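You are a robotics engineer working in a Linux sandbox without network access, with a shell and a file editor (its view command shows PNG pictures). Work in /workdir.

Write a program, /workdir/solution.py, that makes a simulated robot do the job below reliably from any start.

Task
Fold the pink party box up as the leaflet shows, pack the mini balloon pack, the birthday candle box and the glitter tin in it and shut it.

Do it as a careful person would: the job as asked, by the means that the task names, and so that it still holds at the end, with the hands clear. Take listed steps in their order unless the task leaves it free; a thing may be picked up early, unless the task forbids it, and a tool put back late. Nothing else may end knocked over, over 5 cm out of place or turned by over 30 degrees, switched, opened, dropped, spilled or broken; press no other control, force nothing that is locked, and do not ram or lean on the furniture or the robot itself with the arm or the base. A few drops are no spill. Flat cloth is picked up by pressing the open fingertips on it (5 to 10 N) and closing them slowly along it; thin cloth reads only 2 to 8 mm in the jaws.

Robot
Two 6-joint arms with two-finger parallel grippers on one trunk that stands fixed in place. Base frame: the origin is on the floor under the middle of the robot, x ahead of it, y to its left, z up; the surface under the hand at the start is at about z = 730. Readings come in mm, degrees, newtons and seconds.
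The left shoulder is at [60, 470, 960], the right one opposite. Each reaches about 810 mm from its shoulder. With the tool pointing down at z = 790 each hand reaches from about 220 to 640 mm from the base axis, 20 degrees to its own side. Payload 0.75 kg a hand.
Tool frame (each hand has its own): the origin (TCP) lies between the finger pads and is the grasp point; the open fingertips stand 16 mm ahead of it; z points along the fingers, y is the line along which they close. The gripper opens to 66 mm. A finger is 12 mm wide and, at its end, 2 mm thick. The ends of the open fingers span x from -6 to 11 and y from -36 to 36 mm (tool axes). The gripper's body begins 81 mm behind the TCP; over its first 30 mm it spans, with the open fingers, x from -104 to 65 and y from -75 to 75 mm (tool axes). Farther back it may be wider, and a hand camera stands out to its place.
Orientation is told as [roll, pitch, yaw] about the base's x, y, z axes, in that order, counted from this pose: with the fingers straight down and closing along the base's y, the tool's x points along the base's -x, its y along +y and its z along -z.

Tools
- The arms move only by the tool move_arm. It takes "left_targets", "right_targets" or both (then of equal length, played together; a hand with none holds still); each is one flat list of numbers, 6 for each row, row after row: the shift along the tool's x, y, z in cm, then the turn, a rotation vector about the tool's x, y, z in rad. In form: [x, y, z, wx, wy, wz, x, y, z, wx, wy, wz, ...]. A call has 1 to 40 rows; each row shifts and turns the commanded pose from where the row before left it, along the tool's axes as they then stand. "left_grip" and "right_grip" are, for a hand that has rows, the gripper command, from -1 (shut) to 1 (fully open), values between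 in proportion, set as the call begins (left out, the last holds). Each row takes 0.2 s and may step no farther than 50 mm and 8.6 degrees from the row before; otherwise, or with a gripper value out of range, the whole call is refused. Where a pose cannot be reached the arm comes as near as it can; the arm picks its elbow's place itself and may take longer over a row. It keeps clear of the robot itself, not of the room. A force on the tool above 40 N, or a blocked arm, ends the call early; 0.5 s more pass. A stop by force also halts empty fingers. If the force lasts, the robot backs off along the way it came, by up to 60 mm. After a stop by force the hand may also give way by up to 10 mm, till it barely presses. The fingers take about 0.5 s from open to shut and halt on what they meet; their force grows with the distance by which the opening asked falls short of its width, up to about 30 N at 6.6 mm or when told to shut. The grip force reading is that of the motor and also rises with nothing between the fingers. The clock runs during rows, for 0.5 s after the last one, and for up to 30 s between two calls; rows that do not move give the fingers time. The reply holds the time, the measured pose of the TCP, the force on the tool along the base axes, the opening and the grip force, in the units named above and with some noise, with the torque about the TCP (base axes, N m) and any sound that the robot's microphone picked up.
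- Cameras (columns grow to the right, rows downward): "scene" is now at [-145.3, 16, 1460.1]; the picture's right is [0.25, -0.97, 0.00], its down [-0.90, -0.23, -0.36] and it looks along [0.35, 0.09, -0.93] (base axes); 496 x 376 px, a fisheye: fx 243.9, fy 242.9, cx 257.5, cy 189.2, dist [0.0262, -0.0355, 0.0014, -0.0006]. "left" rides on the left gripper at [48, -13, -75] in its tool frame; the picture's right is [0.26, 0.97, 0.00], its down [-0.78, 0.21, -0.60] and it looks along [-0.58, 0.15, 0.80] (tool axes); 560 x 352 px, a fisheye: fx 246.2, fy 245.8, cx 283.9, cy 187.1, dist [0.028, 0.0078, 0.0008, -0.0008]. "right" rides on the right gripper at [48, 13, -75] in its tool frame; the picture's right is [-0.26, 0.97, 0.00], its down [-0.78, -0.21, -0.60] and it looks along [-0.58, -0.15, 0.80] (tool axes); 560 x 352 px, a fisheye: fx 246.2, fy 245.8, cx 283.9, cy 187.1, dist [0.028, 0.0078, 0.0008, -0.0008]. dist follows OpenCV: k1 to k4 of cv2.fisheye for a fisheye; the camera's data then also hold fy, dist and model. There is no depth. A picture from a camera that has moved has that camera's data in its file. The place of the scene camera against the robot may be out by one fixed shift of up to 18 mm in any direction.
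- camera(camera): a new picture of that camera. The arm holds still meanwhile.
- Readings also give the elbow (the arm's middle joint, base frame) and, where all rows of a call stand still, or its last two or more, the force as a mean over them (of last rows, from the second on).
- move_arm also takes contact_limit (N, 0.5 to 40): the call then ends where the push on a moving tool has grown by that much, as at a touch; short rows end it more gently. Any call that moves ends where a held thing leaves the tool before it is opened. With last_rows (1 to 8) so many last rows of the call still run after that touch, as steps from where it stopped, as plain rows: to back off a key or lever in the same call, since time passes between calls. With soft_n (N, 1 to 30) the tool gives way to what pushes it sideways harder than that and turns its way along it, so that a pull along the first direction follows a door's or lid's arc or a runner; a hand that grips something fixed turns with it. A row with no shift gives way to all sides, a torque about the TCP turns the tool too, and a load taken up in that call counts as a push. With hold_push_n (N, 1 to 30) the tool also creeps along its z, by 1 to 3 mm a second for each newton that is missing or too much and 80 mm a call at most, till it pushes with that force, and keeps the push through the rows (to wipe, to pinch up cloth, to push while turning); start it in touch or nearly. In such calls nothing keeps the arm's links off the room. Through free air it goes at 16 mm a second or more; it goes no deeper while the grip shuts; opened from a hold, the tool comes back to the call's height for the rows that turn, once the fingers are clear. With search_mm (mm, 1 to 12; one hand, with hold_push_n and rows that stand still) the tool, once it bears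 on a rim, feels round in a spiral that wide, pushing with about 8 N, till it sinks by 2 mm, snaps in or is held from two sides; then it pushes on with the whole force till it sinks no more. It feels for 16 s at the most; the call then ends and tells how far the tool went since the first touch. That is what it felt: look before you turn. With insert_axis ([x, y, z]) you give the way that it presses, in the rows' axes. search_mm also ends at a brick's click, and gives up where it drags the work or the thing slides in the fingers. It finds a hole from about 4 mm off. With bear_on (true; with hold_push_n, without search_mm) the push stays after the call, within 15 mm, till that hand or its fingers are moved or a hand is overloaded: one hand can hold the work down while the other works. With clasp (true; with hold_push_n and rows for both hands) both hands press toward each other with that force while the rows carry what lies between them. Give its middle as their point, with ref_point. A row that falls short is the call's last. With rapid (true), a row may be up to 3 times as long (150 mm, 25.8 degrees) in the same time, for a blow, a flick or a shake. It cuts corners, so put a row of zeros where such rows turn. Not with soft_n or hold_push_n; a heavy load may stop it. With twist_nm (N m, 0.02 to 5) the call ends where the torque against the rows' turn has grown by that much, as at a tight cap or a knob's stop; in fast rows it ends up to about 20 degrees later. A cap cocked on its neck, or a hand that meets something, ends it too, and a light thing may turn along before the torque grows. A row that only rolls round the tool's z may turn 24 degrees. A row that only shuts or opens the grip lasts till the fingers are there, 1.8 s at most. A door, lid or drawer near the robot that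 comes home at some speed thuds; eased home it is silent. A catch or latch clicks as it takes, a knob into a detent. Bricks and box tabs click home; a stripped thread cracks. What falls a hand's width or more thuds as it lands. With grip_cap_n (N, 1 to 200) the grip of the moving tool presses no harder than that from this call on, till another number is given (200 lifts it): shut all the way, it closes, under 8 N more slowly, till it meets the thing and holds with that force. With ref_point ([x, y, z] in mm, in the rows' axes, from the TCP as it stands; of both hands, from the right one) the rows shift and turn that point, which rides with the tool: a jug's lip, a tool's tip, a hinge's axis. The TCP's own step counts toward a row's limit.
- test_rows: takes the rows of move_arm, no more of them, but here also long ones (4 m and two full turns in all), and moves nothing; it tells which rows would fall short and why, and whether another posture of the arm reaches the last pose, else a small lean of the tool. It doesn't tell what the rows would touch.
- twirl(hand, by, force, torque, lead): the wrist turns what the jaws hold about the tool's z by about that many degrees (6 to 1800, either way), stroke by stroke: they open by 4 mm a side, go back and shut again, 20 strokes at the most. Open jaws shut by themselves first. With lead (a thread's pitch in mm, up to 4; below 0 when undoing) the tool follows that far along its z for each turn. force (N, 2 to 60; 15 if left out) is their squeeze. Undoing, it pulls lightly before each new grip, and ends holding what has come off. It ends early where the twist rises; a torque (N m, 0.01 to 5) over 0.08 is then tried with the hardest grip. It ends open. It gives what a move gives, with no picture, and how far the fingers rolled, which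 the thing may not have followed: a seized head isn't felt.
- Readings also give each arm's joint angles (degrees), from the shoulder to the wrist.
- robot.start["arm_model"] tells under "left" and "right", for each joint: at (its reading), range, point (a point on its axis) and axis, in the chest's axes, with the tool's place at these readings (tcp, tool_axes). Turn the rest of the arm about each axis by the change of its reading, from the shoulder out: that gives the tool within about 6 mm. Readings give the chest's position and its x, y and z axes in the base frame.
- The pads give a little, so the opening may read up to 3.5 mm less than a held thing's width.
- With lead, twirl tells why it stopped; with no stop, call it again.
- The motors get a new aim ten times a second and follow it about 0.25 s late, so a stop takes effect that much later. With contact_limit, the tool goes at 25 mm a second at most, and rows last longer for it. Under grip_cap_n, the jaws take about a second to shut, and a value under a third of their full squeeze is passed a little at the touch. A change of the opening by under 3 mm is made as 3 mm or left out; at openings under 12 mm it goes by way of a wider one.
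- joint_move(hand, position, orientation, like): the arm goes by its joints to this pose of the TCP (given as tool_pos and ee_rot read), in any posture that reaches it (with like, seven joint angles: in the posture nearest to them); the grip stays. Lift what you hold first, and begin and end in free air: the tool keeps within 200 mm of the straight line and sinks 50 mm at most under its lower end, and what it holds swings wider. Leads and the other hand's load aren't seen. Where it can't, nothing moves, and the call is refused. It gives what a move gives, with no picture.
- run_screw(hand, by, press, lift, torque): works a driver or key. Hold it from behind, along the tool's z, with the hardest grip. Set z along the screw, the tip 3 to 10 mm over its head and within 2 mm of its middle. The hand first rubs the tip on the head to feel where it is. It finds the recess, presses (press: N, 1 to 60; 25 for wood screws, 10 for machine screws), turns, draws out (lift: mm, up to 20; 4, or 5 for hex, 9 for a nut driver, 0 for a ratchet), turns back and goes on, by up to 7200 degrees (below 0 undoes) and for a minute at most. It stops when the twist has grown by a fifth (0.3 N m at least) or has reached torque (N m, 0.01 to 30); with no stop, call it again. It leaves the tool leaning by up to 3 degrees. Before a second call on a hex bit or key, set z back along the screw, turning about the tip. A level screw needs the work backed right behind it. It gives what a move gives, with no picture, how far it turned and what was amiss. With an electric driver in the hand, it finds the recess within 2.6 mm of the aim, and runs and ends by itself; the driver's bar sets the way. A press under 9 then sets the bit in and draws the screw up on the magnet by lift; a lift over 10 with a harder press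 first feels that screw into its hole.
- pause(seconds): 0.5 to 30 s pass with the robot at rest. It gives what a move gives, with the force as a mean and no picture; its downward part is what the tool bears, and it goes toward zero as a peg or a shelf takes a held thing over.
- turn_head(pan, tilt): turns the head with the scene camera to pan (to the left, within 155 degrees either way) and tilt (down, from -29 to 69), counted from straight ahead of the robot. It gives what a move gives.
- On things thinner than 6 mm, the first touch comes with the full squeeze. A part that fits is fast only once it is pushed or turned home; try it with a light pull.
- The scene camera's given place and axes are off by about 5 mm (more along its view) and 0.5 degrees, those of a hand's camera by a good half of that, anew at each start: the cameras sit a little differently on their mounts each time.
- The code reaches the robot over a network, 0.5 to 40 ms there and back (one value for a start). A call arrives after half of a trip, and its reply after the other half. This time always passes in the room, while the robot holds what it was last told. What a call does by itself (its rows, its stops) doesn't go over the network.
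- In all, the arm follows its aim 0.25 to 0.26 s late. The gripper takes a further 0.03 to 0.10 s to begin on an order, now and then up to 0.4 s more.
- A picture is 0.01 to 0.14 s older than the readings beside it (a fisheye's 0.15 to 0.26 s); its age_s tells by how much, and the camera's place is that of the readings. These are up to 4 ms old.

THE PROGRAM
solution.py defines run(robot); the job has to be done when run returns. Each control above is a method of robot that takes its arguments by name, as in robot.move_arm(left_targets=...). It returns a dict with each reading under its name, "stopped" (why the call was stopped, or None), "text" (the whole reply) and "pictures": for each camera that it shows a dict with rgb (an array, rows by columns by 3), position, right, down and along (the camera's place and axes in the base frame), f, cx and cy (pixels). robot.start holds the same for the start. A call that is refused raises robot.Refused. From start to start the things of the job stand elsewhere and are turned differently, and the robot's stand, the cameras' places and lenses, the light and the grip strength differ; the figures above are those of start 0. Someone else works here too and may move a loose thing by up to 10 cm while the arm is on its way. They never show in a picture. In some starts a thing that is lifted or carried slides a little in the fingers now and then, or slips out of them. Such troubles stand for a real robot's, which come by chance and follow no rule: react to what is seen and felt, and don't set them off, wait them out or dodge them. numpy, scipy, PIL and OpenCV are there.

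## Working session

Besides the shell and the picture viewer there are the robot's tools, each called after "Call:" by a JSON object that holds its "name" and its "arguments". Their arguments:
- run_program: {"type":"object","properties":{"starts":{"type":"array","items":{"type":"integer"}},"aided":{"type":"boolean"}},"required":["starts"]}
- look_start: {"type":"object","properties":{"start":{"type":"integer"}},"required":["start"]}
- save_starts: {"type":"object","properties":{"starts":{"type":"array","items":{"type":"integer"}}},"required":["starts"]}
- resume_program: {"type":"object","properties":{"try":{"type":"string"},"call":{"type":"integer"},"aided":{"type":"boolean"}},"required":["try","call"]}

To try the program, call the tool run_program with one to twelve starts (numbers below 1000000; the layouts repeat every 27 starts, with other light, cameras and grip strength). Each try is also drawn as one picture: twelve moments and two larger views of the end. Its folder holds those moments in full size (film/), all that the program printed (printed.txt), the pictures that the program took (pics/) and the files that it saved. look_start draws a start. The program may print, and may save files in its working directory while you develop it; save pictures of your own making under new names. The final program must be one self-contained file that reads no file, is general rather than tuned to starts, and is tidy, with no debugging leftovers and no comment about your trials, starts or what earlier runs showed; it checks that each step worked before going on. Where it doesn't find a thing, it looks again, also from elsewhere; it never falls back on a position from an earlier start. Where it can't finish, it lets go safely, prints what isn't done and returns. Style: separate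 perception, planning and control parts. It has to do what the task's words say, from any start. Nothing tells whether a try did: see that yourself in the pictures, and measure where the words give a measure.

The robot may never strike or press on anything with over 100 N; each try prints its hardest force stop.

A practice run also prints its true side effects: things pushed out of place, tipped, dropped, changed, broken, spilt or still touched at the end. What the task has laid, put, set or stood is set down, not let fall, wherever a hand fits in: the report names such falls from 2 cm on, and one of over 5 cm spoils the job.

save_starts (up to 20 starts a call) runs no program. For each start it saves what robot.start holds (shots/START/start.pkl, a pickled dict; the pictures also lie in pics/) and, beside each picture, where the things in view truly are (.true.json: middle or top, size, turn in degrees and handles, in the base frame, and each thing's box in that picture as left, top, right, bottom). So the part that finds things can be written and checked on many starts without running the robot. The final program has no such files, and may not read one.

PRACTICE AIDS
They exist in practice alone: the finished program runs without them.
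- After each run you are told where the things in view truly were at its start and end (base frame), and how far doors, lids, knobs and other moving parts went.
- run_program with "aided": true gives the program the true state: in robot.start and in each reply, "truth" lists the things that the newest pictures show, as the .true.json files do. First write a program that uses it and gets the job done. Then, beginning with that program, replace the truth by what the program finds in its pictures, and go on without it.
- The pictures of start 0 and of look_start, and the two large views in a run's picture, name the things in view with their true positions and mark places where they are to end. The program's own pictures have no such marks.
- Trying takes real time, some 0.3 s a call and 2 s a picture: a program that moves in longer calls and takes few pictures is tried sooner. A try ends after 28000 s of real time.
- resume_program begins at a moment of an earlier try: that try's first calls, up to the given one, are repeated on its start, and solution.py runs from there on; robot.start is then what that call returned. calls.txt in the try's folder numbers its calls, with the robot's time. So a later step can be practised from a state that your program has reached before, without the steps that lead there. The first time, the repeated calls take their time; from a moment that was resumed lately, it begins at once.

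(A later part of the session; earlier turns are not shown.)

```bash
cd /workdir && cat src/box.py src/plan.py dev/rig.py dev/prims.py solution.py dry.sh
```

```text
from geom import *

# ---------------------------------------------------------------------------
# The box. Its frame lies on the table under the middle of the floor, with x
# towards the lid. Outlines and creases are those of the flat blank.
# ---------------------------------------------------------------------------

TABLE = 730.0
CARD = 3.0
LEFT, RIGHT = 1, -1
SIDE_NAME = {LEFT: "left", RIGHT: "right"}


class Panel:
    """A piece of card. `crease` is a point of its crease, `out` points from there across the panel."""

    def __init__(self, parent, crease, out, outline):
        self.parent = parent
        self.crease = np.array([*crease, CARD / 2])
        self.out = np.array([*out, 0.0])
        self.axis = np.cross(self.out, Z)
        self.outline = np.array(outline, float)
        self.length = ((self.outline - self.crease[:2]) @ self.out[:2]).max()


def both_halves(half):
    return half + [(x, -y) for x, y in reversed(half) if y]


def cut_panels():
    panels = {
        "floor": Panel(None, (0, 0), (1, 0), both_halves([(-51.5, 83.3), (51.5, 83.3)])),
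        "front wall": Panel("floor", (-51.5, 0), (-1, 0), both_halves(
            [(-98, 0), (-101, 7), (-107.3, 10), (-107.3, 80), (-51.5, 80)])),
        "back wall": Panel("floor", (51.5, 0), (1, 0), both_halves([(51.5, 80), (106.4, 80)])),
        "lid": Panel("back wall", (106.4, 0), (1, 0), both_halves([(106.4, 72), (206.2, 72)])),
        "tuck flap": Panel("lid", (206.2, 0), (1, 0), both_halves(
            [(206.2, 67.7), (235, 67.7), (243, 66), (249.4, 61.8), (253.7, 55.3), (255.2, 47.7)])),
    }
    ear = [(54.5, 80), (54.5, 127.7), (89.5, 127.7), (104.5, 100), (104.5, 80)]
    for m, side in SIDE_NAME.items():
        for name, parent, y, outline in (
                ("front ear", "front wall", 80, [(-x, y) for x, y in ear]),
                ("back ear", "back wall", 80, ear),
                ("outer wall", "floor", 83.3, [(-53, 83.3), (-53, 138.3), (53, 138.3), (53, 83.3)]),
                ("wall top", side + " outer wall", 138.3, [(-49.3, 138.3), (-49.3, 145), (49.3, 145), (49.3, 138.3)]),
                ("inner wall", side + " wall top", 145, [(-49.3, 145), (-46.3, 199), (46.3, 199), (49.3, 145)]),
                ("lid wing", "lid", 72, [(109, 72), (122.7, 98.5), (135, 108.2), (152, 118.3), (184, 118.3), (199, 72)])):
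            panels[f"{side} {name}"] = Panel(parent, (0, m * y), (0, m), [(x, m * y) for x, y in outline])
    return panels


PANELS = cut_panels()


class Box:
    """Where the box stands and how far each crease is folded."""

    def __init__(self, x, y, yaw, angles=None):
        self.place = np.array([x, y, yaw], float)
        self.angles = {name: 0.0 for name in PANELS if name != "floor"}
        self.angles.update(angles or {})

    @property
    def frame(self):
        return pose([*self.place[:2], TABLE], turn(Z, self.place[2]))

    def folded(self, changes):
        return Box(*self.place, {**self.angles, **changes})

    def frames(self):
        """For each panel, the pose that takes points of the flat blank to the room."""
        frames = {"floor": self.frame}
        for name, angle in self.angles.items():
            panel = PANELS[name]
            frames[name] = frames[panel.parent] @ hinge(panel.crease, panel.axis, angle)
        return frames
from box import *

# ---------------------------------------------------------------------------
# Planning: hand poses for the moves that fold the box
# ---------------------------------------------------------------------------


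def hand_pose(point, pointing, camera):
    """The fingers point along `pointing`; the small camera is on the side of `camera`."""
    z = unit(pointing)
    y = unit(np.cross(z, camera))
    return pose(point, np.column_stack([np.cross(y, z), y, z]))


def lean(tilt, toward):
    """Downward, tilted towards a heading."""
    return turn(Z, toward) @ turn(Y, -tilt) @ -Z


def edge_lift(box, name, along, camera, inset):
    """One fingertip presses inside the crease, the other stands at the flap's edge; the hand rolls about the first."""
    panel = PANELS[name]
    pivot = panel.crease - panel.out * inset + panel.axis * along + CARD / 2 * Z

    def at(roll, height, gap):
        return box.frame @ pose(pivot + height * Z, turn(panel.axis, roll)) @ hand_pose(panel.out * gap / 2, -Z, camera)
    return at


def hold_down(box, side, x=0.0, y=115.0, tilt=35.0):
    """Shut fingers on a flat side flap, coming from that side."""
    return box.frame @ hand_pose([x, side * y, CARD], lean(tilt, -90 * side), -Z)


def edge_point(box, name, along):
    """A point of the outer lower edge of a flap, in the box's frame."""
    panel = PANELS[name]
    flat = panel.crease + panel.out * panel.length + panel.axis * along - CARD / 2 * Z
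    return apply(inverse(box.frame) @ box.frames()[name], flat)
import sys; sys.path[:0]=['/workdir/dev','/workdir/src']
from exp import Logged,CAL,Fake,shots,readlog
from control import *
from plan import *
import clear
def short(n): return ''.join(w[0] for w in n.split()) if ' ' in n else n
class Rig(Body):
    """start-9 calibration + true state"""
    def __init__(s,robot,resumed=False):
        s.dry=isinstance(robot,Fake); s.T={}; super().__init__(Logged(robot))
        for a in(s.left,s.right): a.errors=np.array(CAL[a.side],float)
        s.box=None; s.truth(robot.start)
    def take(s,o):
        super().take(o); s.truth(o)
        if o.get('stopped'): print('STOP',o['stopped'][:110])
        t=o.get('text','')
        for w in('click','thud','crack','out of reach'):
            if w in t: print('HEARD',t[max(0,t.find(w)-40):t.find(w)+130].replace('\n',' '))
        return o
    def truth(s,o):
        if 'truth' not in o or (s.dry and s.box): return
        t=o['truth']; t=t['things'] if isinstance(t,dict) else t
        s.T={x['name'].replace('pink party ','').replace('box ',''):x for x in t}
        ang=dict(s.box.angles) if s.box else {}; ang.update({n:x['now'] for n,x in s.T.items() if n in PANELS})
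        p=s.T['box']['centre'][:2]+[s.T['box']['yaw']+90] if 'box' in s.T else s.box.place
        N=[n for n in s.T if n in PANELS and 'ear' not in n and 'wing' not in n]
        def res(x):
            F=Box(*x,ang).frames(); return np.concatenate([(apply(F[n],PANELS[n].crease)-s.T[n]['pivot'])[:2] for n in N]+[(x-p)*[1,1,.5]])
        s.box=Box(*least_squares(res,np.array(p,float)).x,ang)
    def press(s,a,c,lag):
        if not s.dry: return super().press(a,c,lag)
        s.move(a,[raised(c,-lag)]); return 0
    def shot(s,cam):
        o=s.robot.camera(camera=cam); s.truth(o); A={a.side:a for a in(s.left,s.right)}
        s.robot.note('shot',cam=cam,hands={n:a.hand for n,a in A.items()},cams={n:a.camera_at(a.joints) for n,a in A.items()},gaps={n:a.gap for n,a in A.items()},joints={n:a.joints for n,a in A.items()},box=(s.box.place,s.box.angles))
    def show(s,lab,a,*names):
        if s.dry: return
        B=s.box.frame; h=inverse(B)@a.hand; f=lambda v,p=1:'['+' '.join('%.*f'%(p,x) for x in v)+']'
        print(lab,f(h[:3,3]),'e',f(B[:3,:3].T@(a.hand-a.goal)[:3,3]),'g%.0f'%a.gap,'F',f(B[:3,:3].T@a.force,0),' '.join('%s=%.0f%s'%(short(n),s.box.angles[n],'' if n in s.T else '?') for n in names),f(s.box.place,0),'t%s'%s.T.get('box',{}).get('tilt'))
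    def assume(s,place=None,**k):
        if s.dry: s.box=Box(*(s.box.place if place is None else place),{**s.box.angles,**{n.replace('_',' '):v for n,v in k.items()}})
    def check(s,lab,a,poses,gap,boxes=None,lim=8):
        if not s.dry: return
        out={}; o=s.right if a is s.left else s.left; d=1e9; Q=[]
        for i,h in enumerate(poses):
            for k,v in clear.clearance(boxes[i] if boxes else s.box,h,gap,lim).items(): out[k]=min(v,out.get(k,99))
            q=a.joints_for(h)
            if q is None: print('  NO IK',i); continue
            Q.append(q); d=min(d,clear.between(a,q,gap,o,o.aim,o.gap))
        print(lab,clear.fmt(out),'| arms %.0f'%d,'| q',np.min(Q,0).round(),np.max(Q,0).round())
from rig import *
def lift(g,a,name,along,camera,length=None,cap=6,lag=3.5):
    P=PANELS[name]; length=length or P.length; slack=65.3-length; margin=min(5,slack*.33); inset=slack-margin
    at=edge_lift(g.box,name,along,camera,inset); out=g.box.frame[:3,:3]@P.out; r0=-2.7
    g.check('lift '+name,a,[at(r0,0,66),at(34,0,60)],66)
    g.swing(a,at(r0,70,66),gap=66,grip_cap_n=200); off=0
    for i in range(3):
        z=g.press(a,pose(off*out)@at(r0,0,66),lag); e=0 if g.dry else(a.hand-at(r0,0,66))[:3,3]@out; g.show('down z%.1f e%.1f'%(z,e),a)
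        if abs(e)<max(1.1,margin-2): break
        off-=e; g.move(a,[raised(a.goal,25)])
    gap=66-margin-e-1.5; S=pose(off*out)
    g.move(a,[S@at(r0,z-lag,gap)],gap=0,grip_cap_n=cap,still=3); g.show('pinch',a)
    g.move(a,[S@at(r,z-lag,gap) for r in range(4,35,6)],spin=40); g.show('roll',a,name)
    g.move(a,[S@at(34,z+4,gap)]); g.move(a,[at(34,15,60),at(10,70,60)],gap=66,grip_cap_n=200); g.assume(**{name:20}); g.show('off',a,name)
def sweep(g,a,name,along,camera,states,gap,preload=4,names=(),n=4):
    out=PANELS[name].out; P=[]
    e=edge_point(g.box,name,along)[2]-5
    def at(p): return g.box.frame@hand_pose(p-out*gap/2,-Z,camera)
    p0=edge_point(g.box,name,along)-e*Z
    for b in states: P.append(at(edge_point(b,name,along)-e*Z-preload*out))
    g.check('sweep '+name,a,P,gap,states)
    g.swing(a,at(p0+8*out+70*Z),gap=gap); g.move(a,[at(p0+8*out+6*Z)]); g.trim(a); g.move(a,[at(p0+8*out)]); g.show('by',a,*names)
    for i in range(0,len(P),n): g.move(a,P[i:i+n],speed=70); g.show('sw',a,*names)
    return P[-1]
def hold(g,a,H):
    g.check('hold',a,[H],0); g.swing(a,raised(H,120),gap=0); z=g.press(a,raised(H,3),4); g.show('hold%.1f'%z,a)
def shift(g,a,v,**k): g.move(a,[pose(g.box.frame[:3,:3]@np.array(v,float))@a.goal],**k)
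def tow(g,a,tgt,camera=-Y):
    def at(b,z): return b.frames()['front wall']@hand_pose([-51.5-z,30,1.5],X,camera)
    b=g.box; t=Box(*tgt,b.angles); g.check('tow',a,[at(b,40),at(t,40)],20,[b,t])
    g.swing(a,at(b,110),gap=26); g.move(a,[at(b,40)]); g.grip(a,0,grip_cap_n=200); g.show('pinch',a,'front wall')
    g.move(a,[at(t,40)],speed=60,spin=20); g.show('towed',a,'front wall'); g.grip(a,26); g.move(a,[at(t,110)]); g.assume(tgt); g.show('off',a,'front wall')
import sys; sys.path.insert(0,'/workdir/dev')
from prims import *
def run(robot):
    g=Rig(robot); L,R=g.left,g.right; g.shot('scene')
    lift(g,L,'front wall',0,-Y,length=47.5)
    if g.box.angles['front wall']<5: lift(g,L,'front wall',30,-Y)
    hold(g,R,hold_down(g.box,RIGHT))
    a0=g.box.angles['front wall']
    P=sweep(g,L,'front wall',30,-Y,[g.box.folded({'front wall':t}) for t in np.linspace(a0,100,12)],50,names=['front wall'])
    shift(g,L,[-25,0,0]); shift(g,L,[0,0,80]); g.show('off',L,'front wall'); g.assume(front_wall=88)
    shift(g,R,[0,-50,80])
    tow(g,L,(312,215,0))
    lift(g,L,'tuck flap',-25,Y)
    hold(g,R,hold_down(g.box,RIGHT)); g.shot('scene')
    t0=g.box.angles['tuck flap']; N=['back wall','lid','tuck flap']
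    P=sweep(g,L,'tuck flap',0,Y,[g.box.folded({'back wall':t,'lid':min(10,t*.5),'tuck flap':t0+min(4,t*.2)}) for t in np.linspace(0,104,24)],40,names=N)
    shift(g,L,[60,0,40]); shift(g,L,[0,0,50]); g.shot('scene'); g.show('off',L,*N)
#!/bin/bash
mkdir -p /tmp/dry; cd /tmp/dry; python3 -c "
import sys; sys.path.insert(0,'/workdir/dev')
import exp,runpy
f=exp.Fake(${1:-9}); runpy.run_path('/workdir/solution.py')['run'](f)
for k,q in f.qs.items():
    if q: print(k,exp.np.min(q,0),exp.np.max(q,0),'max step',abs(exp.np.diff(q,axis=0)).max(0) if len(q)>1 else '')
"
```

```bash
cd /workdir && cat dev/exp.py dev/base.py dev/tips.py dev/clear.py dev/sheet.py dev/over.py; cat runs/021_start9/printed.txt | head -40; head -40 runs/021_start9/calls.txt | cut -c1-200
```

```text
"""development helpers: calibrated rig for start 9"""
import sys; sys.path[:0]=['/workdir/dev','/workdir/src']
from base import Logged, readlog
from control import *
np.set_printoptions(suppress=True,linewidth=200,precision=1)
CAL={'left':[.38,.06,.22,-.58,1.5,3.23,7.33,.96,1.16,-2.33,1.37,3.64,.24,-.03,-.03],'right':[-.3,-.38,.25,.75,-.84,2.5,-4.68,-1.68,.61,-.48,1.21,-1.64,-.3,0,0]}
class Rig:
    def __init__(s,robot):
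        s.robot=robot=Logged(robot); s.arms={}
        for side in('left','right'):
            a=s.arms[side]=Arm(robot.start,side); a.errors=np.array(CAL[side],float)
        s.L,s.R=s.arms['left'],s.arms['right']; s.T={}; s.take(robot.start)
    def sync(s,a):
        p=a.reading[:3,3]+[0,0,3]; r=to_rpy(a.reading[:3,:3]); o=s.robot.joint_move(hand=a.side,position=p.tolist(),orientation=r.tolist()); s.take(o); a.resync(); a.command=pose(p,from_rpy(r))
    def take(s,o):
        if 'left_tool_pos' in o:
            for a in s.arms.values(): a.read(o)
        if 'truth' in o:
            t=o['truth']; t=t['things'] if isinstance(t,dict) else t
            s.T={x['name'].replace('pink party ','').replace('box ',''):x for x in t}
    def move(s,paths,grip={},speed=100,spin=35,still=0,**k):
        """paths: arm -> list of poses"""
        Q={}
        n=max(len(p) for p in paths.values()); cur={a:a.goal for a in paths}; q={a:a.aim for a in paths}
        for a in paths: Q[a]=[]
        for i in range(n):
            m=1
            for a,p in paths.items():
                d,an=gap_between(cur[a],p[min(i,len(p)-1)]); m=max(m,int(np.ceil(max(d/speed,an/spin)/ROW_TIME)))
            for a,p in paths.items():
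                t=p[min(i,len(p)-1)]
                for j in range(1,m+1):
                    q[a]=a.joints_for(blend(cur[a],t,j/m),q[a])
                    if q[a] is None: raise Trouble('reach %s %d %s'%(a.side,i,t))
                    Q[a].append(q[a])
                cur[a]=t
        for a in Q: Q[a]+=[Q[a][-1]]*still
        N=len(next(iter(Q.values())))
        for i in range(0,N,40):
            args=dict(k)
            for a in Q:
                args[a.side+'_targets']=[float(x) for qq in Q[a][i:i+40] for x in a.drive(qq)]
                if a in grip: args[a.side+'_grip']=float(np.clip(grip[a]/33-1,-1,1))
            o=s.robot.move_arm(**args); s.take(o)
            if o['stopped']:
                print('STOP',o['stopped'][:150])
                for a in Q: a.resync()
                return o
        return o
    def go(s,a,*poses,grip=None,**k): return s.move({a:list(poses)},{} if grip is None else {a:grip},**k)
    def shot(s,cam):
        o=s.robot.camera(camera=cam); s.take(o)
        s.robot.note('shot',cam=cam,hands={n:a.hand for n,a in s.arms.items()},cams={n:a.camera_at(a.joints) for n,a in s.arms.items()},gaps={n:a.gap for n,a in s.arms.items()})
        return o['pictures'][cam]
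def down(p,yaw=0,tilt=0,toward=0):
    """hand pose: fingers down, turned by yaw, then leaned so that the fingers point toward that heading"""
    return pose(p,turn(turn(Z,toward+90)@X,-tilt)@turn(Z,yaw)@FINGERS_DOWN)
def jump(g,a,hand,like=None):
    t=pose(-a.errors[6:9])@hand@inverse(TIP); q=a.chain.solve(t,(a.aim if like is None else np.array(like,float)))-a.errors[:6]; c=a.chain.forward(q-SAG*a.chain.gravity(q))
    o=g.robot.joint_move(hand=a.side,position=c[:3,3].tolist(),orientation=to_rpy(c[:3,:3]).tolist(),like=np.insert(q,2,0).tolist()); g.take(o); a.resync(); a.command=c; a.aim=q
    return q
class Fake:
    """kinematic stand-in for dry runs"""
    Refused=Exception
    def __init__(s,n=9):
        import pickle,json
        s.start=pickle.load(open('/workdir/shots/%d/start.pkl'%n,'rb')); s.o=dict(s.start,text=''); s.C={k:Chain(s.start,k) for k in('left','right')}
        T={t['name']:t for c in('scene','left','right') for t in json.load(open('/workdir/shots/%d/pics/000_%s.true.json'%(n,c)))['things']}; s.start['truth']=s.o['truth']=list(T.values())
        s.q={k:c.home.copy() for k,c in s.C.items()}; s.cmd={k:c.forward(c.home) for k,c in s.C.items()}; s.qs={k:[] for k in s.C}
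    def upd(s,k):
        q=s.C[k].solve(s.cmd[k],s.q[k]); s.q[k]=s.q[k] if q is None else q; q=s.q[k]+SAG*s.C[k].gravity(s.q[k]); t=s.C[k].forward(q); s.qs[k].append(q)
        s.o[k+'_tool_pos']=t[:3,3].tolist(); s.o[k+'_ee_rot']=to_rpy(t[:3,:3]).tolist(); s.o[k+'_joint angles']=np.insert(q,2,0).tolist()
    def move_arm(s,**a):
        for k in s.C:
            for r in np.reshape(a.get(k+'_targets',[]),(-1,6)):
                assert np.linalg.norm(r[:3])<=5*(3 if a.get('rapid') else 1) and np.degrees(np.linalg.norm(r[3:]))<=8.6*(3 if a.get('rapid') else 1),r
                s.cmd[k]=s.cmd[k]@pose(r[:3]*10,from_rotvec(np.degrees(r[3:]))); s.upd(k)
            if k+'_grip' in a: s.o[k+'_finger_gap']=(a[k+'_grip']+1)*33
        return dict(s.o)
    def joint_move(s,hand,position,orientation,like=None):
        s.cmd[hand]=pose(position,from_rpy(orientation))
        if like: s.q[hand]=np.array(like)[JOINTS]
        s.upd(hand); return dict(s.o)
    def camera(s,camera): return dict(s.o)
    def pause(s,seconds): return dict(s.o)
    def turn_head(s,**k): return dict(s.o)
def shots(run):
    out=[]
    for n,tag,name,k,o in readlog(run):
        if name=='camera': pic=o['pictures'][k['camera']]; last=o; num=n
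        if name=='note:shot':
            c=dict(pic)
            if k['cam'] in k['cams']:
                t=k['cams'][k['cam']]; c['position']=t[:3,3]; c['right'],c['down'],c['along']=t[:3,:3].T
            c.update(k,truth=last.get('truth'),num=num,tag=tag); out.append(c)
    return out
def boxframe(g):
    t=g.T['box']; return pose(t['centre'][:2]+[730],turn(Z,t['yaw']+90))
def show(g,B,a,lab,*names):
    h=inverse(B)@a.hand; t=g.T.get('box',{})
    print(lab,'tip',h[:3,3],'gap',a.gap,'F',B[:3,:3].T@a.force,'|',' '.join('%s=%s'%(n,g.T[n]['now'] if n in g.T else '?') for n in names),'|',t.get('centre'),t.get('yaw'),t.get('tilt'))
import numpy as np, pickle
from scipy.spatial.transform import Rotation as Ro
R0=np.diag([-1.,1,-1])
def rot(rpy): return Ro.from_euler('xyz',rpy,degrees=True).as_matrix()@R0
def rpy(R): return Ro.from_matrix(R@R0).as_euler('xyz',degrees=True)
def Rx(a): return Ro.from_euler('x',a,degrees=True).as_matrix()
def Ry(a): return Ro.from_euler('y',a,degrees=True).as_matrix()
def Rz(a): return Ro.from_euler('z',a,degrees=True).as_matrix()
class Logged:
    """Wraps the robot, keeps every call and reply in log.pkl"""
    def __init__(s,robot):
        s._r=robot; s.start=robot.start; s.Refused=robot.Refused; s.f=open('log.pkl','wb'); s.tag=''; s.n=0
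        s._put('start',{},robot.start)
    def _put(s,name,k,o):
        o=dict(o)
        pickle.dump((s.n,s.tag,name,k,o),s.f); s.f.flush(); s.n+=1
    def note(s,name,**k):
        pickle.dump((s.n-1,s.tag,'note:'+name,k,{}),s.f); s.f.flush()
    def __getattr__(s,name):
        def call(**k):
            o=getattr(s._r,name)(**k); s._put(name,k,o); return o
        return call
def readlog(path):
    out=[]
    with open(path+'/log.pkl','rb') as f:
        while True:
            try: out.append(pickle.load(f))
            except EOFError: return out
class Arm:
    def __init__(s,robot,side):
        s.r=robot;s.side=side
        s.p=np.array(robot.start[side+'_tool_pos'],float); s.R=rot(robot.start[side+'_ee_rot'])
    def go(s,p,R=None,step=30,still=0,**k):
        p=np.array(p,float); R=s.R if R is None else R
        rv=Ro.from_matrix(s.R.T@R).as_rotvec()
        n=int(max(1,np.ceil(np.linalg.norm(p-s.p)/step),np.ceil(np.linalg.norm(rv)/0.14)))
        rows=[];Rc=s.R.copy()
        for i in range(n):
            rows+=list(Rc.T@(p-s.p)/n/10)+list(rv/n)
            Rc=Rc@Ro.from_rotvec(rv/n).as_matrix()
        rows+=[0]*6*still
        if 'grip' in k: k[s.side+'_grip']=k.pop('grip')
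        o=s.r.move_arm(**{s.side+'_targets':[float(x) for x in rows]},**k)
        s.p=p;s.R=R
        s.r.note('cmd',side=s.side,p=p,R=R)
        return o
import sys; sys.path.insert(0,'/workdir/dev')
from rig import *
np.set_printoptions(suppress=True,precision=1,linewidth=250)
def dump(run,a,b,side='left',names=('front wall',)):
    log=readlog('runs/'+run); g=Rig.__new__(Rig); g.dry=False; g.box=None; A=Arm(log[0][4],side); A.errors=np.array(CAL[side])
    for n,tag,name,k,o in log:
        g.truth(o)
        if a<=n<=b and 'left_tool_pos' in o:
            A.read(o); h=inverse(g.box.frame)@A.hand; t=[apply(h,[1.2,s*A.gap/2,0]) for s in(1,-1)]
            print(n,t[0],t[1],'xz%.1f'%np.degrees(h[2,0]),'g',A.gap,o[side+'_gripper_force'],'F',A.force.round(),[g.box.angles[x] for x in names],g.box.place)
if __name__=='__main__':
    dump(sys.argv[1],int(sys.argv[2]),int(sys.argv[3]),*(sys.argv[4:5]),**({'names':sys.argv[5:]} if sys.argv[5:] else {}))
"""clearance model (development only)"""
import sys; sys.path[:0]=['/workdir/dev','/workdir/src']
from box import *
from scipy.spatial import cKDTree
def loft(secs,d):
    """secs: (z,x0,x1,y0,y1) -> surface points"""
    P=[]
    for a,b in zip(secs,secs[1:]):
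        for f in np.linspace(0,1,int(abs(a[0]-b[0])/d)+2):
            z,x0,x1,y0,y1=np.array(a)*(1-f)+np.array(b)*f
            xs=np.linspace(x0,x1,int((x1-x0)/d)+2); ys=np.linspace(y0,y1,int((y1-y0)/d)+2)
            cap=(f==0 and a is secs[0]) or (f==1 and b is secs[-1])
            P+=[(x,y,z) for x in xs for y in ys if cap or x in(x0,x1) or y in(y0,y1)]
    return np.array(P)
FING=loft([(0,-3.5,6,0,2),(-20,-11,11,1.7,10),(-40,-18.5,17,3.5,17),(-60,-26,22,5,24),(-72,-32,25,6,28),(-88,-30,24,6,28)],3)
BODY={'rail':loft([(-88,-24,15,-76,76),(-116,-24,15,-76,76)],6),'cam':loft([(-95,15,63,-25,25),(-118,15,63,-25,25)],6),
      'motor':loft([(-110,-40,25,-20,20),(-160,-40,25,-25,25),(-245,-32,32,-32,32)],8),'d405':loft([(-113,-105,-75,-24,24),(-145,-120,-40,-24,24),(-163,-100,-40,-24,24)],7)}
def parts(gap):
    return {'f+':FING+[0,gap/2,0],'f-':(FING+[0,gap/2,0])*[1,-1,1],**BODY}
def sd2(poly,p):
    a=poly; b=np.roll(poly,-1,0); e=b-a; w=p[:,None]-a; t=np.clip((w*e).sum(2)/(e*e).sum(1),0,1); d=np.linalg.norm(w-t[...,None]*e,axis=2).min(1)
    c=((a[:,1]>p[:,None,1])!=(b[:,1]>p[:,None,1]))&(p[:,None,0]<e[:,0]*(p[:,None,1]-a[:,1])/(e[:,1]+1e-9)+a[:,0])
    return np.where(c.sum(1)%2,-d,d)
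def clearance(box,hand,gap,lim=8,skip=()):
    out={}; F=box.frames() if box else {}
    for pn,P in parts(gap).items():
        W=apply(hand,P)
        out[pn,'table']=W[:,2].min()-TABLE
        out[pn,'platform']=np.hypot(np.maximum(W[:,0]-177,0),np.maximum(W[:,2]-837,0)).min()-8
        for n,f in F.items():
            q=apply(inverse(f),W); dz=abs(q[:,2]-1.5)-1.5; o=PANELS[n].outline; m=(dz<lim)&(q[:,:2]>o.min(0)-lim).all(1)&(q[:,:2]<o.max(0)+lim).all(1)
            if not m.any(): continue
            d=sd2(o,q[m,:2]); dz=dz[m]
            out[pn,n]=np.where(d<0,np.where(dz<-1,d,dz),np.hypot(d,np.maximum(dz,0))).min()
    return {k:v for k,v in out.items() if v<lim and k[1] not in skip}
def cloud(arm,q,gap):
    h=arm.hand_at(q); _,p,_=arm.chain.links(q); P=[apply(h,x[::2]) for x in parts(gap).values()]
    S=np.array([[1,0,0],[-1,0,0],[0,1,0],[0,-1,0],[0,0,1],[0,0,-1]])*32
    for a,b in((p[4],p[2]),):
        for f in np.linspace(0,1,12): P.append(a+f*(b-a)+S)
    return np.vstack(P)
def between(a,qa,ga,b,qb,gb): return cKDTree(cloud(a,qa,ga)).query(cloud(b,qb,gb))[0].min()
def fmt(c): return ' '.join('%s/%s:%.0f'%(a,''.join(w[0] for w in b.split()) if ' ' in b else b,v) for (a,b),v in sorted(c.items(),key=lambda kv:kv[1]))
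import sys,glob,cv2,numpy as np
run=sys.argv[1] if len(sys.argv)>1 and sys.argv[1]!='-' else sorted(glob.glob('/workdir/runs/*'))[-1]
cam=sys.argv[2] if len(sys.argv)>2 else '*'
fs=[f for f in sorted(glob.glob(run+'/pics/*_%s.png'%cam)) if not f.split('/')[-1].startswith('000')]
if len(sys.argv)>3: fs=eval('fs[%s]'%sys.argv[3]) if ':' in sys.argv[3] else [fs[int(i)] for i in sys.argv[3].split(',')]
cols=int(sys.argv[4]) if len(sys.argv)>4 else 3; sc=float(sys.argv[5]) if len(sys.argv)>5 else 0.8
ims=[]
for f in fs:
    im=cv2.imread(f)
    if 'scene' in f: im=cv2.resize(im[60:236,110:390],(560,352),interpolation=cv2.INTER_CUBIC)
    else: im=im[::-1,::-1].copy()
    im=cv2.resize(im,None,fx=sc,fy=sc,interpolation=cv2.INTER_AREA if sc<1 else cv2.INTER_CUBIC); cv2.putText(im,f.split('/')[-1][:5],(5,15),0,0.5,(0,255,255),1); ims.append(im)
while len(ims)%cols: ims.append(ims[0]*0)
cv2.imwrite('/workdir/v/a.png',np.vstack([np.hstack(ims[i:i+cols]) for i in range(0,len(ims),cols)]))
import sys;sys.path.insert(0,'/workdir/dev')
from cam import *; import pickle
ims=[]
for n in range(27):
    st=pickle.load(open('shots/%d/start.pkl'%n,'rb')); c=st['pictures']['scene']
    s=0.22; xs=np.arange(800,50,-1/s); ys=np.arange(650,-400,-1/s); P=np.stack(np.broadcast_arrays(xs[:,None],ys[None],730.),-1)
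    uv=proj(c,P).astype(np.float32); im=cv2.remap(c['rgb'][:,:,::-1].copy(),uv[...,0],uv[...,1],cv2.INTER_CUBIC); im=np.clip(im*1.2,0,255).astype(np.uint8)
    cx,cy=340,250
    poly=np.array([(-107,-128),(-107,128),(-53,128),(-50,200),(50,200),(53,128),(184,118),(255,68),(255,-68),(184,-118),(53,-128),(50,-200),(-50,-200),(-53,-128)])+[cx,cy]
    cv2.polylines(im,[np.int32(np.c_[650-poly[:,1],800-poly[:,0]]*s)],True,(0,255,0),1)
    cv2.putText(im,str(n),(3,12),0,0.45,(0,255,255),1); ims.append(im)
    T={t['name']:t for k in('scene','left','right') for t in json.load(open('shots/%d/pics/000_%s.true.json'%(n,k)))['things']}
    b=T.get('goods board'); x=T['pink party box']
    if b:
        a=np.radians(b['yaw']); ex=abs(np.cos(a))*b['size'][0]/2+abs(np.sin(a))*b['size'][1]/2; ey=abs(np.sin(a))*b['size'][0]/2+abs(np.cos(a))*b['size'][1]/2
        print(n,x['centre'][:2],x['yaw']+90,'board',b['centre'][:2],b['yaw'],'ymax %.0f'%(b['centre'][1]+ey),[k for k in T if 'pink' not in k and k not in('goods board','mini balloon pack','birthday candle box','glitter tin')])
ims+=[ims[0]*0]*3
cv2.imwrite('v/a.png',np.vstack([np.hstack(ims[i:i+6]) for i in range(0,30,6)]))
down z0.6 e2.7 [-74.8 2.6 2.1] e [-2.7 2.1 4.1] g66 F [-10 10 21]  [359 220 -2] t0
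pinch [-71.0 1.3 2.4] e [1.7 -1.6 3.6] g54 F [-9 6 12]  [364 216 -3] t0
roll [-69.4 2.0 19.9] e [1.0 -1.2 3.9] g32 F [-8 4 4] fw=-0 [366 215 -3] t0
off [-74.9 1.8 79.4] e [1.5 -1.3 1.2] g66 F [7 -4 -3] fw=-0 [366 215 -3] t0
down z0.6 e1.5 [-80.2 32.1 2.0] e [-1.5 2.2 4.1] g66 F [-5 7 20]  [367 215 -3] t0
down z0.6 e-2.4 [-76.0 28.6 2.0] e [0.8 -1.2 4.1] g66 F [-10 7 22]  [366 215 -3] t0
down z0.5 e0.8 [-79.2 30.8 2.0] e [0.1 1.0 4.0] g66 F [-3 6 25]  [366 215 -3] t0
pinch [-80.0 30.9 2.0] e [-3.9 1.0 3.4] g62 F [-14 9 27]  [366 215 -3] t0
roll [-70.5 31.8 16.9] e [-0.8 -0.2 -0.1] g38 F [-7 3 3] fw=0 [365 213 -3] t0
off [-73.4 32.1 76.9] e [-0.1 0.1 -1.4] g66 F [7 -4 -4] fw=0 [365 213 -3] t0
hold2.5 [0.9 -113.6 8.5] e [1.8 3.9 6.5] g0 F [-7 -12 8]  [366 216 -3] t0
by [-90.4 29.8 5.9] e [-0.1 -0.1 0.9] g50 F [1 -1 3] fw=0 [366 216 -3] t0
sw [-74.3 30.3 30.3] e [-1.5 1.1 -0.4] g50 F [-2 -0 -6] fw=0 [366 217 -3] t0
sw [-49.8 29.5 55.3] e [-1.1 0.4 -0.4] g50 F [-2 0 -6] fw=0 [366 217 -3] t0
sw [-15.0 30.2 59.8] e [-0.7 1.2 -1.7] g50 F [-8 4 2] fw=0 [366 217 -3] t0
off [-40.2 30.3 138.7] e [-0.8 1.5 -2.8] g50 F [-0 0 -6] fw=0 [366 217 -3] t0
HEARD elbow: [143.9, 298.9, 1199.2] left hand out of reach, approached as far as the arm can: row 18 (row 18: the arm would meet the robot's body; short by 4.0 mm and 5.0 degre
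Traceback (most recent call last):
  File "solution.py", line 12, in run
    tow(g,L,(312,215,0))
    ~~~^^^^^^^^^^^^^^^^^
  File "/workdir/dev/prims.py", line 31, in tow
    g.swing(a,at(b,110),gap=26); g.move(a,[at(b,40)]); g.grip(a,0,grip_cap_n=200); g.show('pinch',a,'front wall')
                                 ~~~~~~^^^^^^^^^^^^^^
  File "/workdir/src/control.py", line 135, in move
    raise Trouble(f"the {arm.side} arm does not reach {np.round(target[:3, 3])}")
geom.Trouble: the left arm does not reach [275. 249. 732.]
1 0.1 s camera
2 0.8 s joint_move
3 3.9 s move_arm
4 5.1 s move_arm
5 6.2 s move_arm
6 7.5 s move_arm
7 9.4 s move_arm
8 10.4 s move_arm
9 11.9 s move_arm
10 12.8 s move_arm
11 14.0 s move_arm
12 15.1 s move_arm
13 16.0 s move_arm
14 16.8 s move_arm
15 17.9 s move_arm
16 18.8 s move_arm
17 19.5 s move_arm
18 20.7 s move_arm
19 22.0 s move_arm
20 23.7 s move_arm
21 24.6 s move_arm
22 26.2 s move_arm
23 26.9 s joint_move
24 30.8 s move_arm
25 32.4 s move_arm
26 33.5 s move_arm
27 34.4 s move_arm
28 35.5 s move_arm
29 36.3 s move_arm
30 37.6 s move_arm
31 38.9 s move_arm
32 40.3 s move_arm
33 41.2 s move_arm
34 42.5 s move_arm
35 43.9 s move_arm
36 48.1 s move_arm
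```

```bash
cd /workdir && cat dev/cam.py dev/flat.py dev/cal3.py dev/geo.py; python3 dev/tips.py 021_start9 0 24
```

```text
import numpy as np, json, cv2
def load(path):
    c=json.load(open(path[:-4]+'.json')); c['rgb']=cv2.imread(path)[:,:,::-1].copy(); return c
def axes(c): return np.array([c['right'],c['down'],c['along']],float)
def projc(c,q):
    r=np.hypot(q[...,0],q[...,1])+1e-9; th=np.arctan2(r,q[...,2]); k=c['dist']; t2=th*th
    d=th*(1+t2*(k[0]+t2*(k[1]+t2*(k[2]+t2*k[3]))))
    return np.stack([c['cx']+c['f']*d*q[...,0]/r,c['cy']+c['fy']*d*q[...,1]/r],-1)
def proj(c,P): return projc(c,(np.asarray(P,float)-c['position'])@axes(c).T)
def rayc(c,uv):
    uv=np.asarray(uv,float); x=(uv[...,0]-c['cx'])/c['f']; y=(uv[...,1]-c['cy'])/c['fy']; d=np.hypot(x,y)+1e-9; k=c['dist']; th=d.copy()
    for i in range(10):
        t2=th*th; th=d/(1+t2*(k[0]+t2*(k[1]+t2*(k[2]+t2*k[3]))))
    return np.stack([np.sin(th)*x/d,np.sin(th)*y/d,np.cos(th)],-1)
def ray(c,uv): return rayc(c,uv)@axes(c)
def onz(c,uv,z):
    d=ray(c,uv); p=np.array(c['position']); return p+d*((z-p[2])/d[...,2])[...,None]
import sys;sys.path.insert(0,'/workdir/dev')
from cam import *; from base import *; from rect import rect
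from scipy.optimize import least_squares
from scipy.ndimage import map_coordinates
OUT=[(-106.3,0),(-106.3,80),(-104.5,80),(-104,100),(-90,125),(-58,125),(-54.5,121),(-54,125),(-53,125),(-53,138.3),(-49.5,138.3),(-46,197),(46,197),(49.5,138.3),(53,138.3),(53,125),(58,125),(90,125),(104,100),(104.5,76),(109,74),(114,86),(123,96),(136,107),(152,117),(184,117),(198,72),(206,72),(206,67),(236,67),(249,61),(254.7,48),(254.7,0)]
HALF=[(-106.3,14,-106.3,76),(-104.5,84,-104.2,97),(-101.5,104.5,-92,121.5),(-87,125,-61,125),(-53,128,-53,136),(-49,148,-46.3,193),(-42,197,-12,197),(12,197,42,197),(46.3,193,49,148),(53,136,53,128),(61,125,87,125),(92,121.5,101.5,104.5),(104.2,97,104.4,90),(124,97,136,107),(137,108,149,115.3),(156,117,181,117),(185.3,113,197,76),(211,67,234,67),(254.7,44,254.7,1)]
def pts(H):
    P=[];N=[];I=[]
    for k,(x0,y0,x1,y1) in enumerate(H):
        n=max(2,int(np.hypot(x1-x0,y1-y0)/3)); t=np.linspace(0,1,n)[:,None]
        p=np.array([x0,y0])*(1-t)+np.array([x1,y1])*t; d=np.array([x1-x0,y1-y0]);d=d/np.linalg.norm(d); nn=np.array([-d[1],d[0]])
        for m in(1,-1):
            P.append(p*[1,m]);N.append(np.tile(nn*[1,m],(n,1)));I+= [k]*n
    P=np.vstack(P);N=np.vstack(N)
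    return np.c_[P,np.full(len(P),3.)],np.c_[N,np.zeros(len(N))],np.array(I)
def pinkness(rgb):
    f=rgb.astype(np.float32)+1; s=f.sum(2)
    return (f[...,2]-f[...,1])/s, (f[...,0]-f[...,1])/s, s/3
def coarse(c,cen,yaw):
    s=0.25; im=rect(c,cen,yaw,s=s,X=(-200,340),Y=(-280,280)); b,r,v=pinkness(im)
    ev=np.where(v<65,0,np.where((b>-0.02)&(r>0.06),1,-1)).astype(np.float32); best=(-1e9,)
    poly=np.array(OUT+[(x,-y) for x,y in OUT[::-1]])
    for a in range(-8,9,2):
        p=poly@Rz(a)[:2,:2].T; t=np.zeros((int(440*s),int(460*s)),np.uint8)
        cv2.fillPoly(t,[np.int32(np.c_[230-p[:,1],290-p[:,0]]*s*16)],1,shift=4)
        m=cv2.matchTemplate(ev,t.astype(np.float32),cv2.TM_CCORR); _,mx,_,loc=cv2.minMaxLoc(m)
        if mx>best[0]: best=(mx,a,50-loc[1]/s,50-loc[0]/s)
    return best[1:]
def fit(c,Rb,tb,H=HALF,its=(14,9,6,4,3,2,2)):
    P,N,I=pts(H); b,r,v=pinkness(c['rgb']); b=cv2.GaussianBlur(b,(0,0),0.7)
    a,dx,dy=coarse(c,tb,np.degrees(np.arctan2(Rb[1,0],Rb[0,0])))
    R=axes(c)@Rb@Rz(a); t=axes(c)@(tb+Rb@[dx,dy,0]-c['position'])
    for w in its:
        uv=projc(c,P@R.T+t); n=projc(c,(P+N*0.5)@R.T+t)-uv; sc=np.linalg.norm(n,axis=1)*2
        tg=projc(c,(P+np.cross(N,[0,0,1])*0.5)@R.T+t)-uv; nn=np.c_[-tg[:,1],tg[:,0]]; nn/=np.linalg.norm(nn,axis=1)[:,None]; sc=(nn*n).sum(1)*2; n=nn*np.sign(sc)[:,None]; sc=abs(sc)
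        s=np.arange(-w-3,w+3.01,0.5); q=uv[:,None]+n[:,None]*s[None,:,None]
        g=lambda im:map_coordinates(im,[q[...,1],q[...,0]],order=1,cval=0)
        B=g(b);V=g(v);Rr=g(r)
        d=B[:,:-12]-B[:,12:]; ok=(np.minimum(V[:,:-12],V[:,12:])>60)&(Rr[:,:-12]>0.05)&(Rr[:,12:]>0.02)
        gr=B[:,4:-8]-B[:,8:-4]
        sco=np.where(ok&(d>0.05),gr,0); j=sco.argmax(1); good=(sco.max(1)>0.02)&(j>0)&(j<sco.shape[1]-1)
        j=np.clip(j,1,sco.shape[1]-2); a=np.arange(len(j)); y0,y1,y2=gr[a,j-1],gr[a,j],gr[a,j+1]
        off=s[6:-6][j]+0.5*np.clip(0.5*(y0-y2)/(y0-2*y1+y2-1e-9),-1,1); tgt=uv+n*off[:,None]
        if good.sum()<60: return None
        def res(x):
            Rn=Ro.from_rotvec(x[:3]).as_matrix()@R
            return ((projc(c,P[good]@Rn.T+t+x[3:])-tgt[good])*n[good]).sum(1)
        sol=least_squares(res,np.zeros(6),loss='cauchy',f_scale=max(0.5,w/5),x_scale=[.01]*3+[1]*3)
        R=Ro.from_rotvec(sol.x[:3]).as_matrix()@R; t=t+sol.x[3:]
    e=res(np.zeros(6))
    c2=dict(c); A=R@Rb.T; c2['right'],c2['down'],c2['along']=A; c2['position']=tb-A.T@t
    facing=((Rb.T@(c2['position']-tb)-P)*N).sum(1)/np.linalg.norm(Rb.T@(c2['position']-tb)-P,axis=1)
    return dict(c=c2,e=e,P=P[good],N=N[good],n=n[good],tgt=tgt[good],I=I[good],sc=sc[good],facing=facing[good])
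def things(o):
    t=o['truth']; t=t['things'] if isinstance(t,dict) else t
    return {x['name']:x for x in t}
if __name__=='__main__':
  for run in sys.argv[1:]:
    log=readlog(run); t=things(log[0][4])['pink party box']; Rb=Rz(t['yaw']+90);tb=np.array(t['centre'][:2]+[730.]); out=[]
    for n,tag,name,k,o in log:
        if name=='move_arm': last=o
        if name=='note:cmd': cmd=k
        if name=='camera':
            c=o['pictures'][k['camera']]; r=fit(c,Rb,tb)
            if r is None: continue
            r.update(side=k['camera'],last=last,c0={a:b for a,b in c.items() if a!='rgb'},cmd=cmd,num=n); r['c'].pop('rgb'); out.append(r)
    pickle.dump((log[0][4],Rb,tb,out),open(run+'/fits.pkl','wb'))
    print(len(out),np.round([np.median(abs(r['e'])) for r in out],1),[len(r['e']) for r in out])
    I,e,f=[np.concatenate([r[k] for r in out]) for k in('I','e','facing')]; sc=np.concatenate([r['sc'] for r in out])
    print([round(float(np.median((-e/sc)[I==k])),2) for k in range(len(HALF))])
    print([round(float(np.median((-e/sc)[(f>a)&(f<a+.3)])),2) for a in np.arange(-.9,.9,.3)])
import sys;sys.path.insert(0,'/workdir/dev')
from cal1 import *
from cal2 import info
from scipy.sparse import lil_matrix
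sets=[prep(rn,s) for rn in ['runs/006_start9','runs/006_start13'] for s in('left','right')]
H=np.array(HALF,float); nS=len(H)
def nominal(side):
    m=1 if side=='left' else -1
    al=np.array([-0.58,0.15*m,0.8]); ri=np.array([0.26*m,0.97,0]); return np.array([48,-13*m,-75.])
for K,D,Rc,pc,tb in sets:
    print(np.round(Rc.T,4).tolist())
    for r in D:
        r['Rb']=None
runs=[pickle.load(open(rn+'/fits.pkl','rb'))[1] for rn in ['runs/006_start9','runs/006_start13']]
for K,D,Rc,pc,tb in sets:
    for r in D:
        h=H[r['I']]; a=np.c_[r['P'][:,0],abs(r['P'][:,1])]; r['f']=np.linalg.norm(a-h[:,:2],axis=1)/np.linalg.norm(h[:,2:]-h[:,:2],axis=1)
def res(x,split=False):
    seg=x[:2*nS].reshape(-1,2); k=x[2*nS:2*nS+2]; o=[]
    for i,(K,D,Rc,pc,tb) in enumerate(sets):
        y=x[2*nS+2+i*17:][:17]; Rb=Rz(y[15])@runs[i//2]; pc=nominal(D[0]['side']); oo=[]
        for r in D:
            p,R=K.fk(r['q']+y[:6]); p=p+y[12:15]; pp=p+R@(pc+y[6:9]); RR=R@Ro.from_rotvec(np.radians(y[9:12])).as_matrix()@Rc
            s=slice(None,None,2); I=r['I'][s]; f=r['f'][s]
            W=(r['P'][s]+r['N'][s]*(seg[I,0]*(1-f)+seg[I,1]*f+k[0]/r['sc'][s]+k[1]*np.maximum(r['facing'][s],0))[:,None])@Rb.T+tb
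            c=dict(r['c0']); c['f']=c['f']*(1+y[16]/100); c['fy']=c['fy']*(1+y[16]/100)
            oo.append(((projc(c,(W-pp)@RR)-r['tgt'][s])*r['n'][s]).sum(1))
        if split: print(np.median(abs(np.concatenate(oo))).round(3),y)
        o+=oo+[y/np.array([5]*6+[4]*3+[.5]*3+[10]*3+[.3,1])]
    return np.concatenate(o+[seg.ravel()/3])
s=least_squares(res,np.zeros(2*nS+2+17*4),max_nfev=5,x_scale="jac")
s=least_squares(res,s.x,loss='soft_l1',f_scale=0.4,max_nfev=60,x_scale="jac")
res(s.x,True); print(s.x[2*nS:2*nS+2]); seg=s.x[:2*nS].reshape(-1,2)
d=H[:,2:]-H[:,:2]; d/=np.linalg.norm(d,axis=1)[:,None]; n=np.c_[-d[:,1],d[:,0]]
print(np.round(H+np.c_[n*seg[:,:1],n*seg[:,1:]],1).tolist())
import json,numpy as np,collections
acc=collections.defaultdict(lambda:collections.defaultdict(list))
for s in range(27):
    T={}
    for c in ['scene','left','right']:
        for t in json.load(open('shots/%d/pics/000_%s.true.json'%(s,c)))['things']: T[t['name']]=t
    c=np.array(T['pink party box']['centre'])
    a=np.radians(T['pink party box']['yaw']+90)
    R=np.array([[np.cos(a),-np.sin(a),0],[np.sin(a),np.cos(a),0],[0,0,1]])
    for n,t in T.items():
        if n.startswith('pink') or 'leaf' in n:
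            for k in('centre','pivot','top'):
                if k in t: acc[n][k].append(R.T@(np.array(t[k])-c))
            for h in t.get('handles',[]): acc[n]['h'].append(R.T@(np.array(h)-c))
            if 'shut_open' in t: acc[n]['so'].append(t['shut_open'])
            if 'size' in t: acc[n]['size'].append(t['size'])
for n in sorted(acc): print(n[10:],{k:(np.round(np.mean(v,0),1).tolist(),len(v)) for k,v in acc[n].items()})
0 [ 26.1  29.3 237.8] [ 31.  -36.5 235.1] xz1.9 g 66.0 0.1 F [ 1. -0. -0.] [0.0] [358.3 220.1  -1.7]
2 [ 26.2  28.8 237.7] [ 31.1 -36.9 235.1] xz1.8 g 66.0 0.0 F [ 1.  0. -1.] [0.0] [358.3 220.1  -1.7]
3 [-104.3    0.6   68. ] [-38.4   0.3  71.1] xz-0.1 g 66.0 0.2 F [ 5. -5. -3.] [0.0] [358.3 220.1  -1.7]
4 [-107.     0.2    6.2] [-41.1   0.3   9.2] xz0.0 g 66.0 0.0 F [ 2. -0.  2.] [0.0] [358.3 220.1  -1.7]
5 [-107.6    1.4    0.8] [-42.    1.5   3.4] xz-0.5 g 65.7 0.1 F [-10.  10.  21.] [0.1] [358.7 219.6  -1.7]
6 [-97.9  -0.    1.1] [-44.    0.3   3.7] xz0.1 g 54.0 3.6 F [-8.  7. 12.] [0.0] [363.8 215.9  -2.5]
7 [-82.7   0.8  28.9] [-56.1   0.9  10.9] xz0.4 g 32.1 0.1 F [-8.  5.  4.] [-0.3] [366.3 215.4  -2.7]
8 [-75.7   0.6  33.4] [-61.5   0.7  23.9] xz0.2 g 17.1 0.0 F [ 7. -6. -6.] [-0.3] [366.3 215.4  -2.7]
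9 [-107.2    0.1   85.3] [-42.6   1.2  73.5] xz0.2 g 65.7 0.2 F [ 7. -4. -3.] [-0.3] [366.3 215.4  -2.7]
10 [-110.1   28.6   68.6] [-44.5  28.8  71.3] xz-0.3 g 65.7 0.1 F [ 6. -4. -4.] [-0.3] [366.3 215.4  -2.7]
11 [-111.9   29.2    8.7] [-46.2  29.1  11.6] xz0.1 g 65.7 0.0 F [ 2. -0.  3.] [-0.3] [366.3 215.4  -2.7]
12 [-113.1   31.     0.6] [-47.2  30.8   3.4] xz-0.4 g 66.0 0.6 F [-5.  8. 20.] [0.0] [366.8 215.4  -2.8]
13 [-113.3   31.7   20.3] [-47.7  32.   22.8] xz-0.6 g 65.7 0.1 F [ 3. -2. -7.] [0.0] [366.5 215.4  -2.8]
14 [-110.2   29.3    9.8] [-44.6  29.   12.9] xz-0.3 g 65.7 0.2 F [-5.  5.  3.] [0.0] [366.5 215.4  -2.8]
15 [-108.9   27.1    0.5] [-43.   27.6   3.6] xz0.1 g 66.0 0.8 F [-9.  8. 22.] [0.0] [366.5 215.4  -2.8]
16 [-108.    27.5   20.8] [-42.4  28.1  24.1] xz-0.1 g 65.7 0.1 F [ 0. -3. -6.] [0.0] [366.5 215.4  -2.8]
17 [-110.1   28.2    9.3] [-44.5  28.7  12.7] xz0.3 g 65.7 0.0 F [ 2. -0.  4.] [0.0] [366.5 215.4  -2.8]
18 [-112.1   29.3    0.4] [-46.2  30.    3.5] xz-0.1 g 66.0 0.2 F [-2.  6. 25.] [0.0] [366.5 215.4  -2.8]
19 [-111.2   29.7    0.7] [-48.8  29.8   3.3] xz-0.6 g 62.4 7.9 F [-13.  10.  27.] [0.1] [366.1 215.3  -2.8]
20 [-86.   30.5  27.4] [-55.   30.7   6.3] xz-0.4 g 37.5 0.1 F [-7.  3.  3.] [0.2] [364.8 213.4  -2.8]
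21 [-78.6  29.9  32.2] [-60.   30.1  19.5] xz-0.5 g 22.5 0.1 F [ 8. -5. -6.] [0.2] [364.8 213.4  -2.8]
22 [-105.7   30.7   82.8] [-41.1  31.   70.9] xz-0.2 g 65.7 0.1 F [ 7. -4. -4.] [0.2] [364.8 213.4  -2.8]
23 [-105.7   31.2   82.6] [-41.1  31.4  70.9] xz-0.2 g 65.7 0.1 F [ 7. -5. -4.] [0.2] [364.8 213.4  -2.8]
24 [-106.    31.4   82.6] [-41.4  31.6  70.9] xz-0.3 g 65.7 0.0 F [ 6. -4. -4.] [0.2] [364.8 213.3  -2.7]
```

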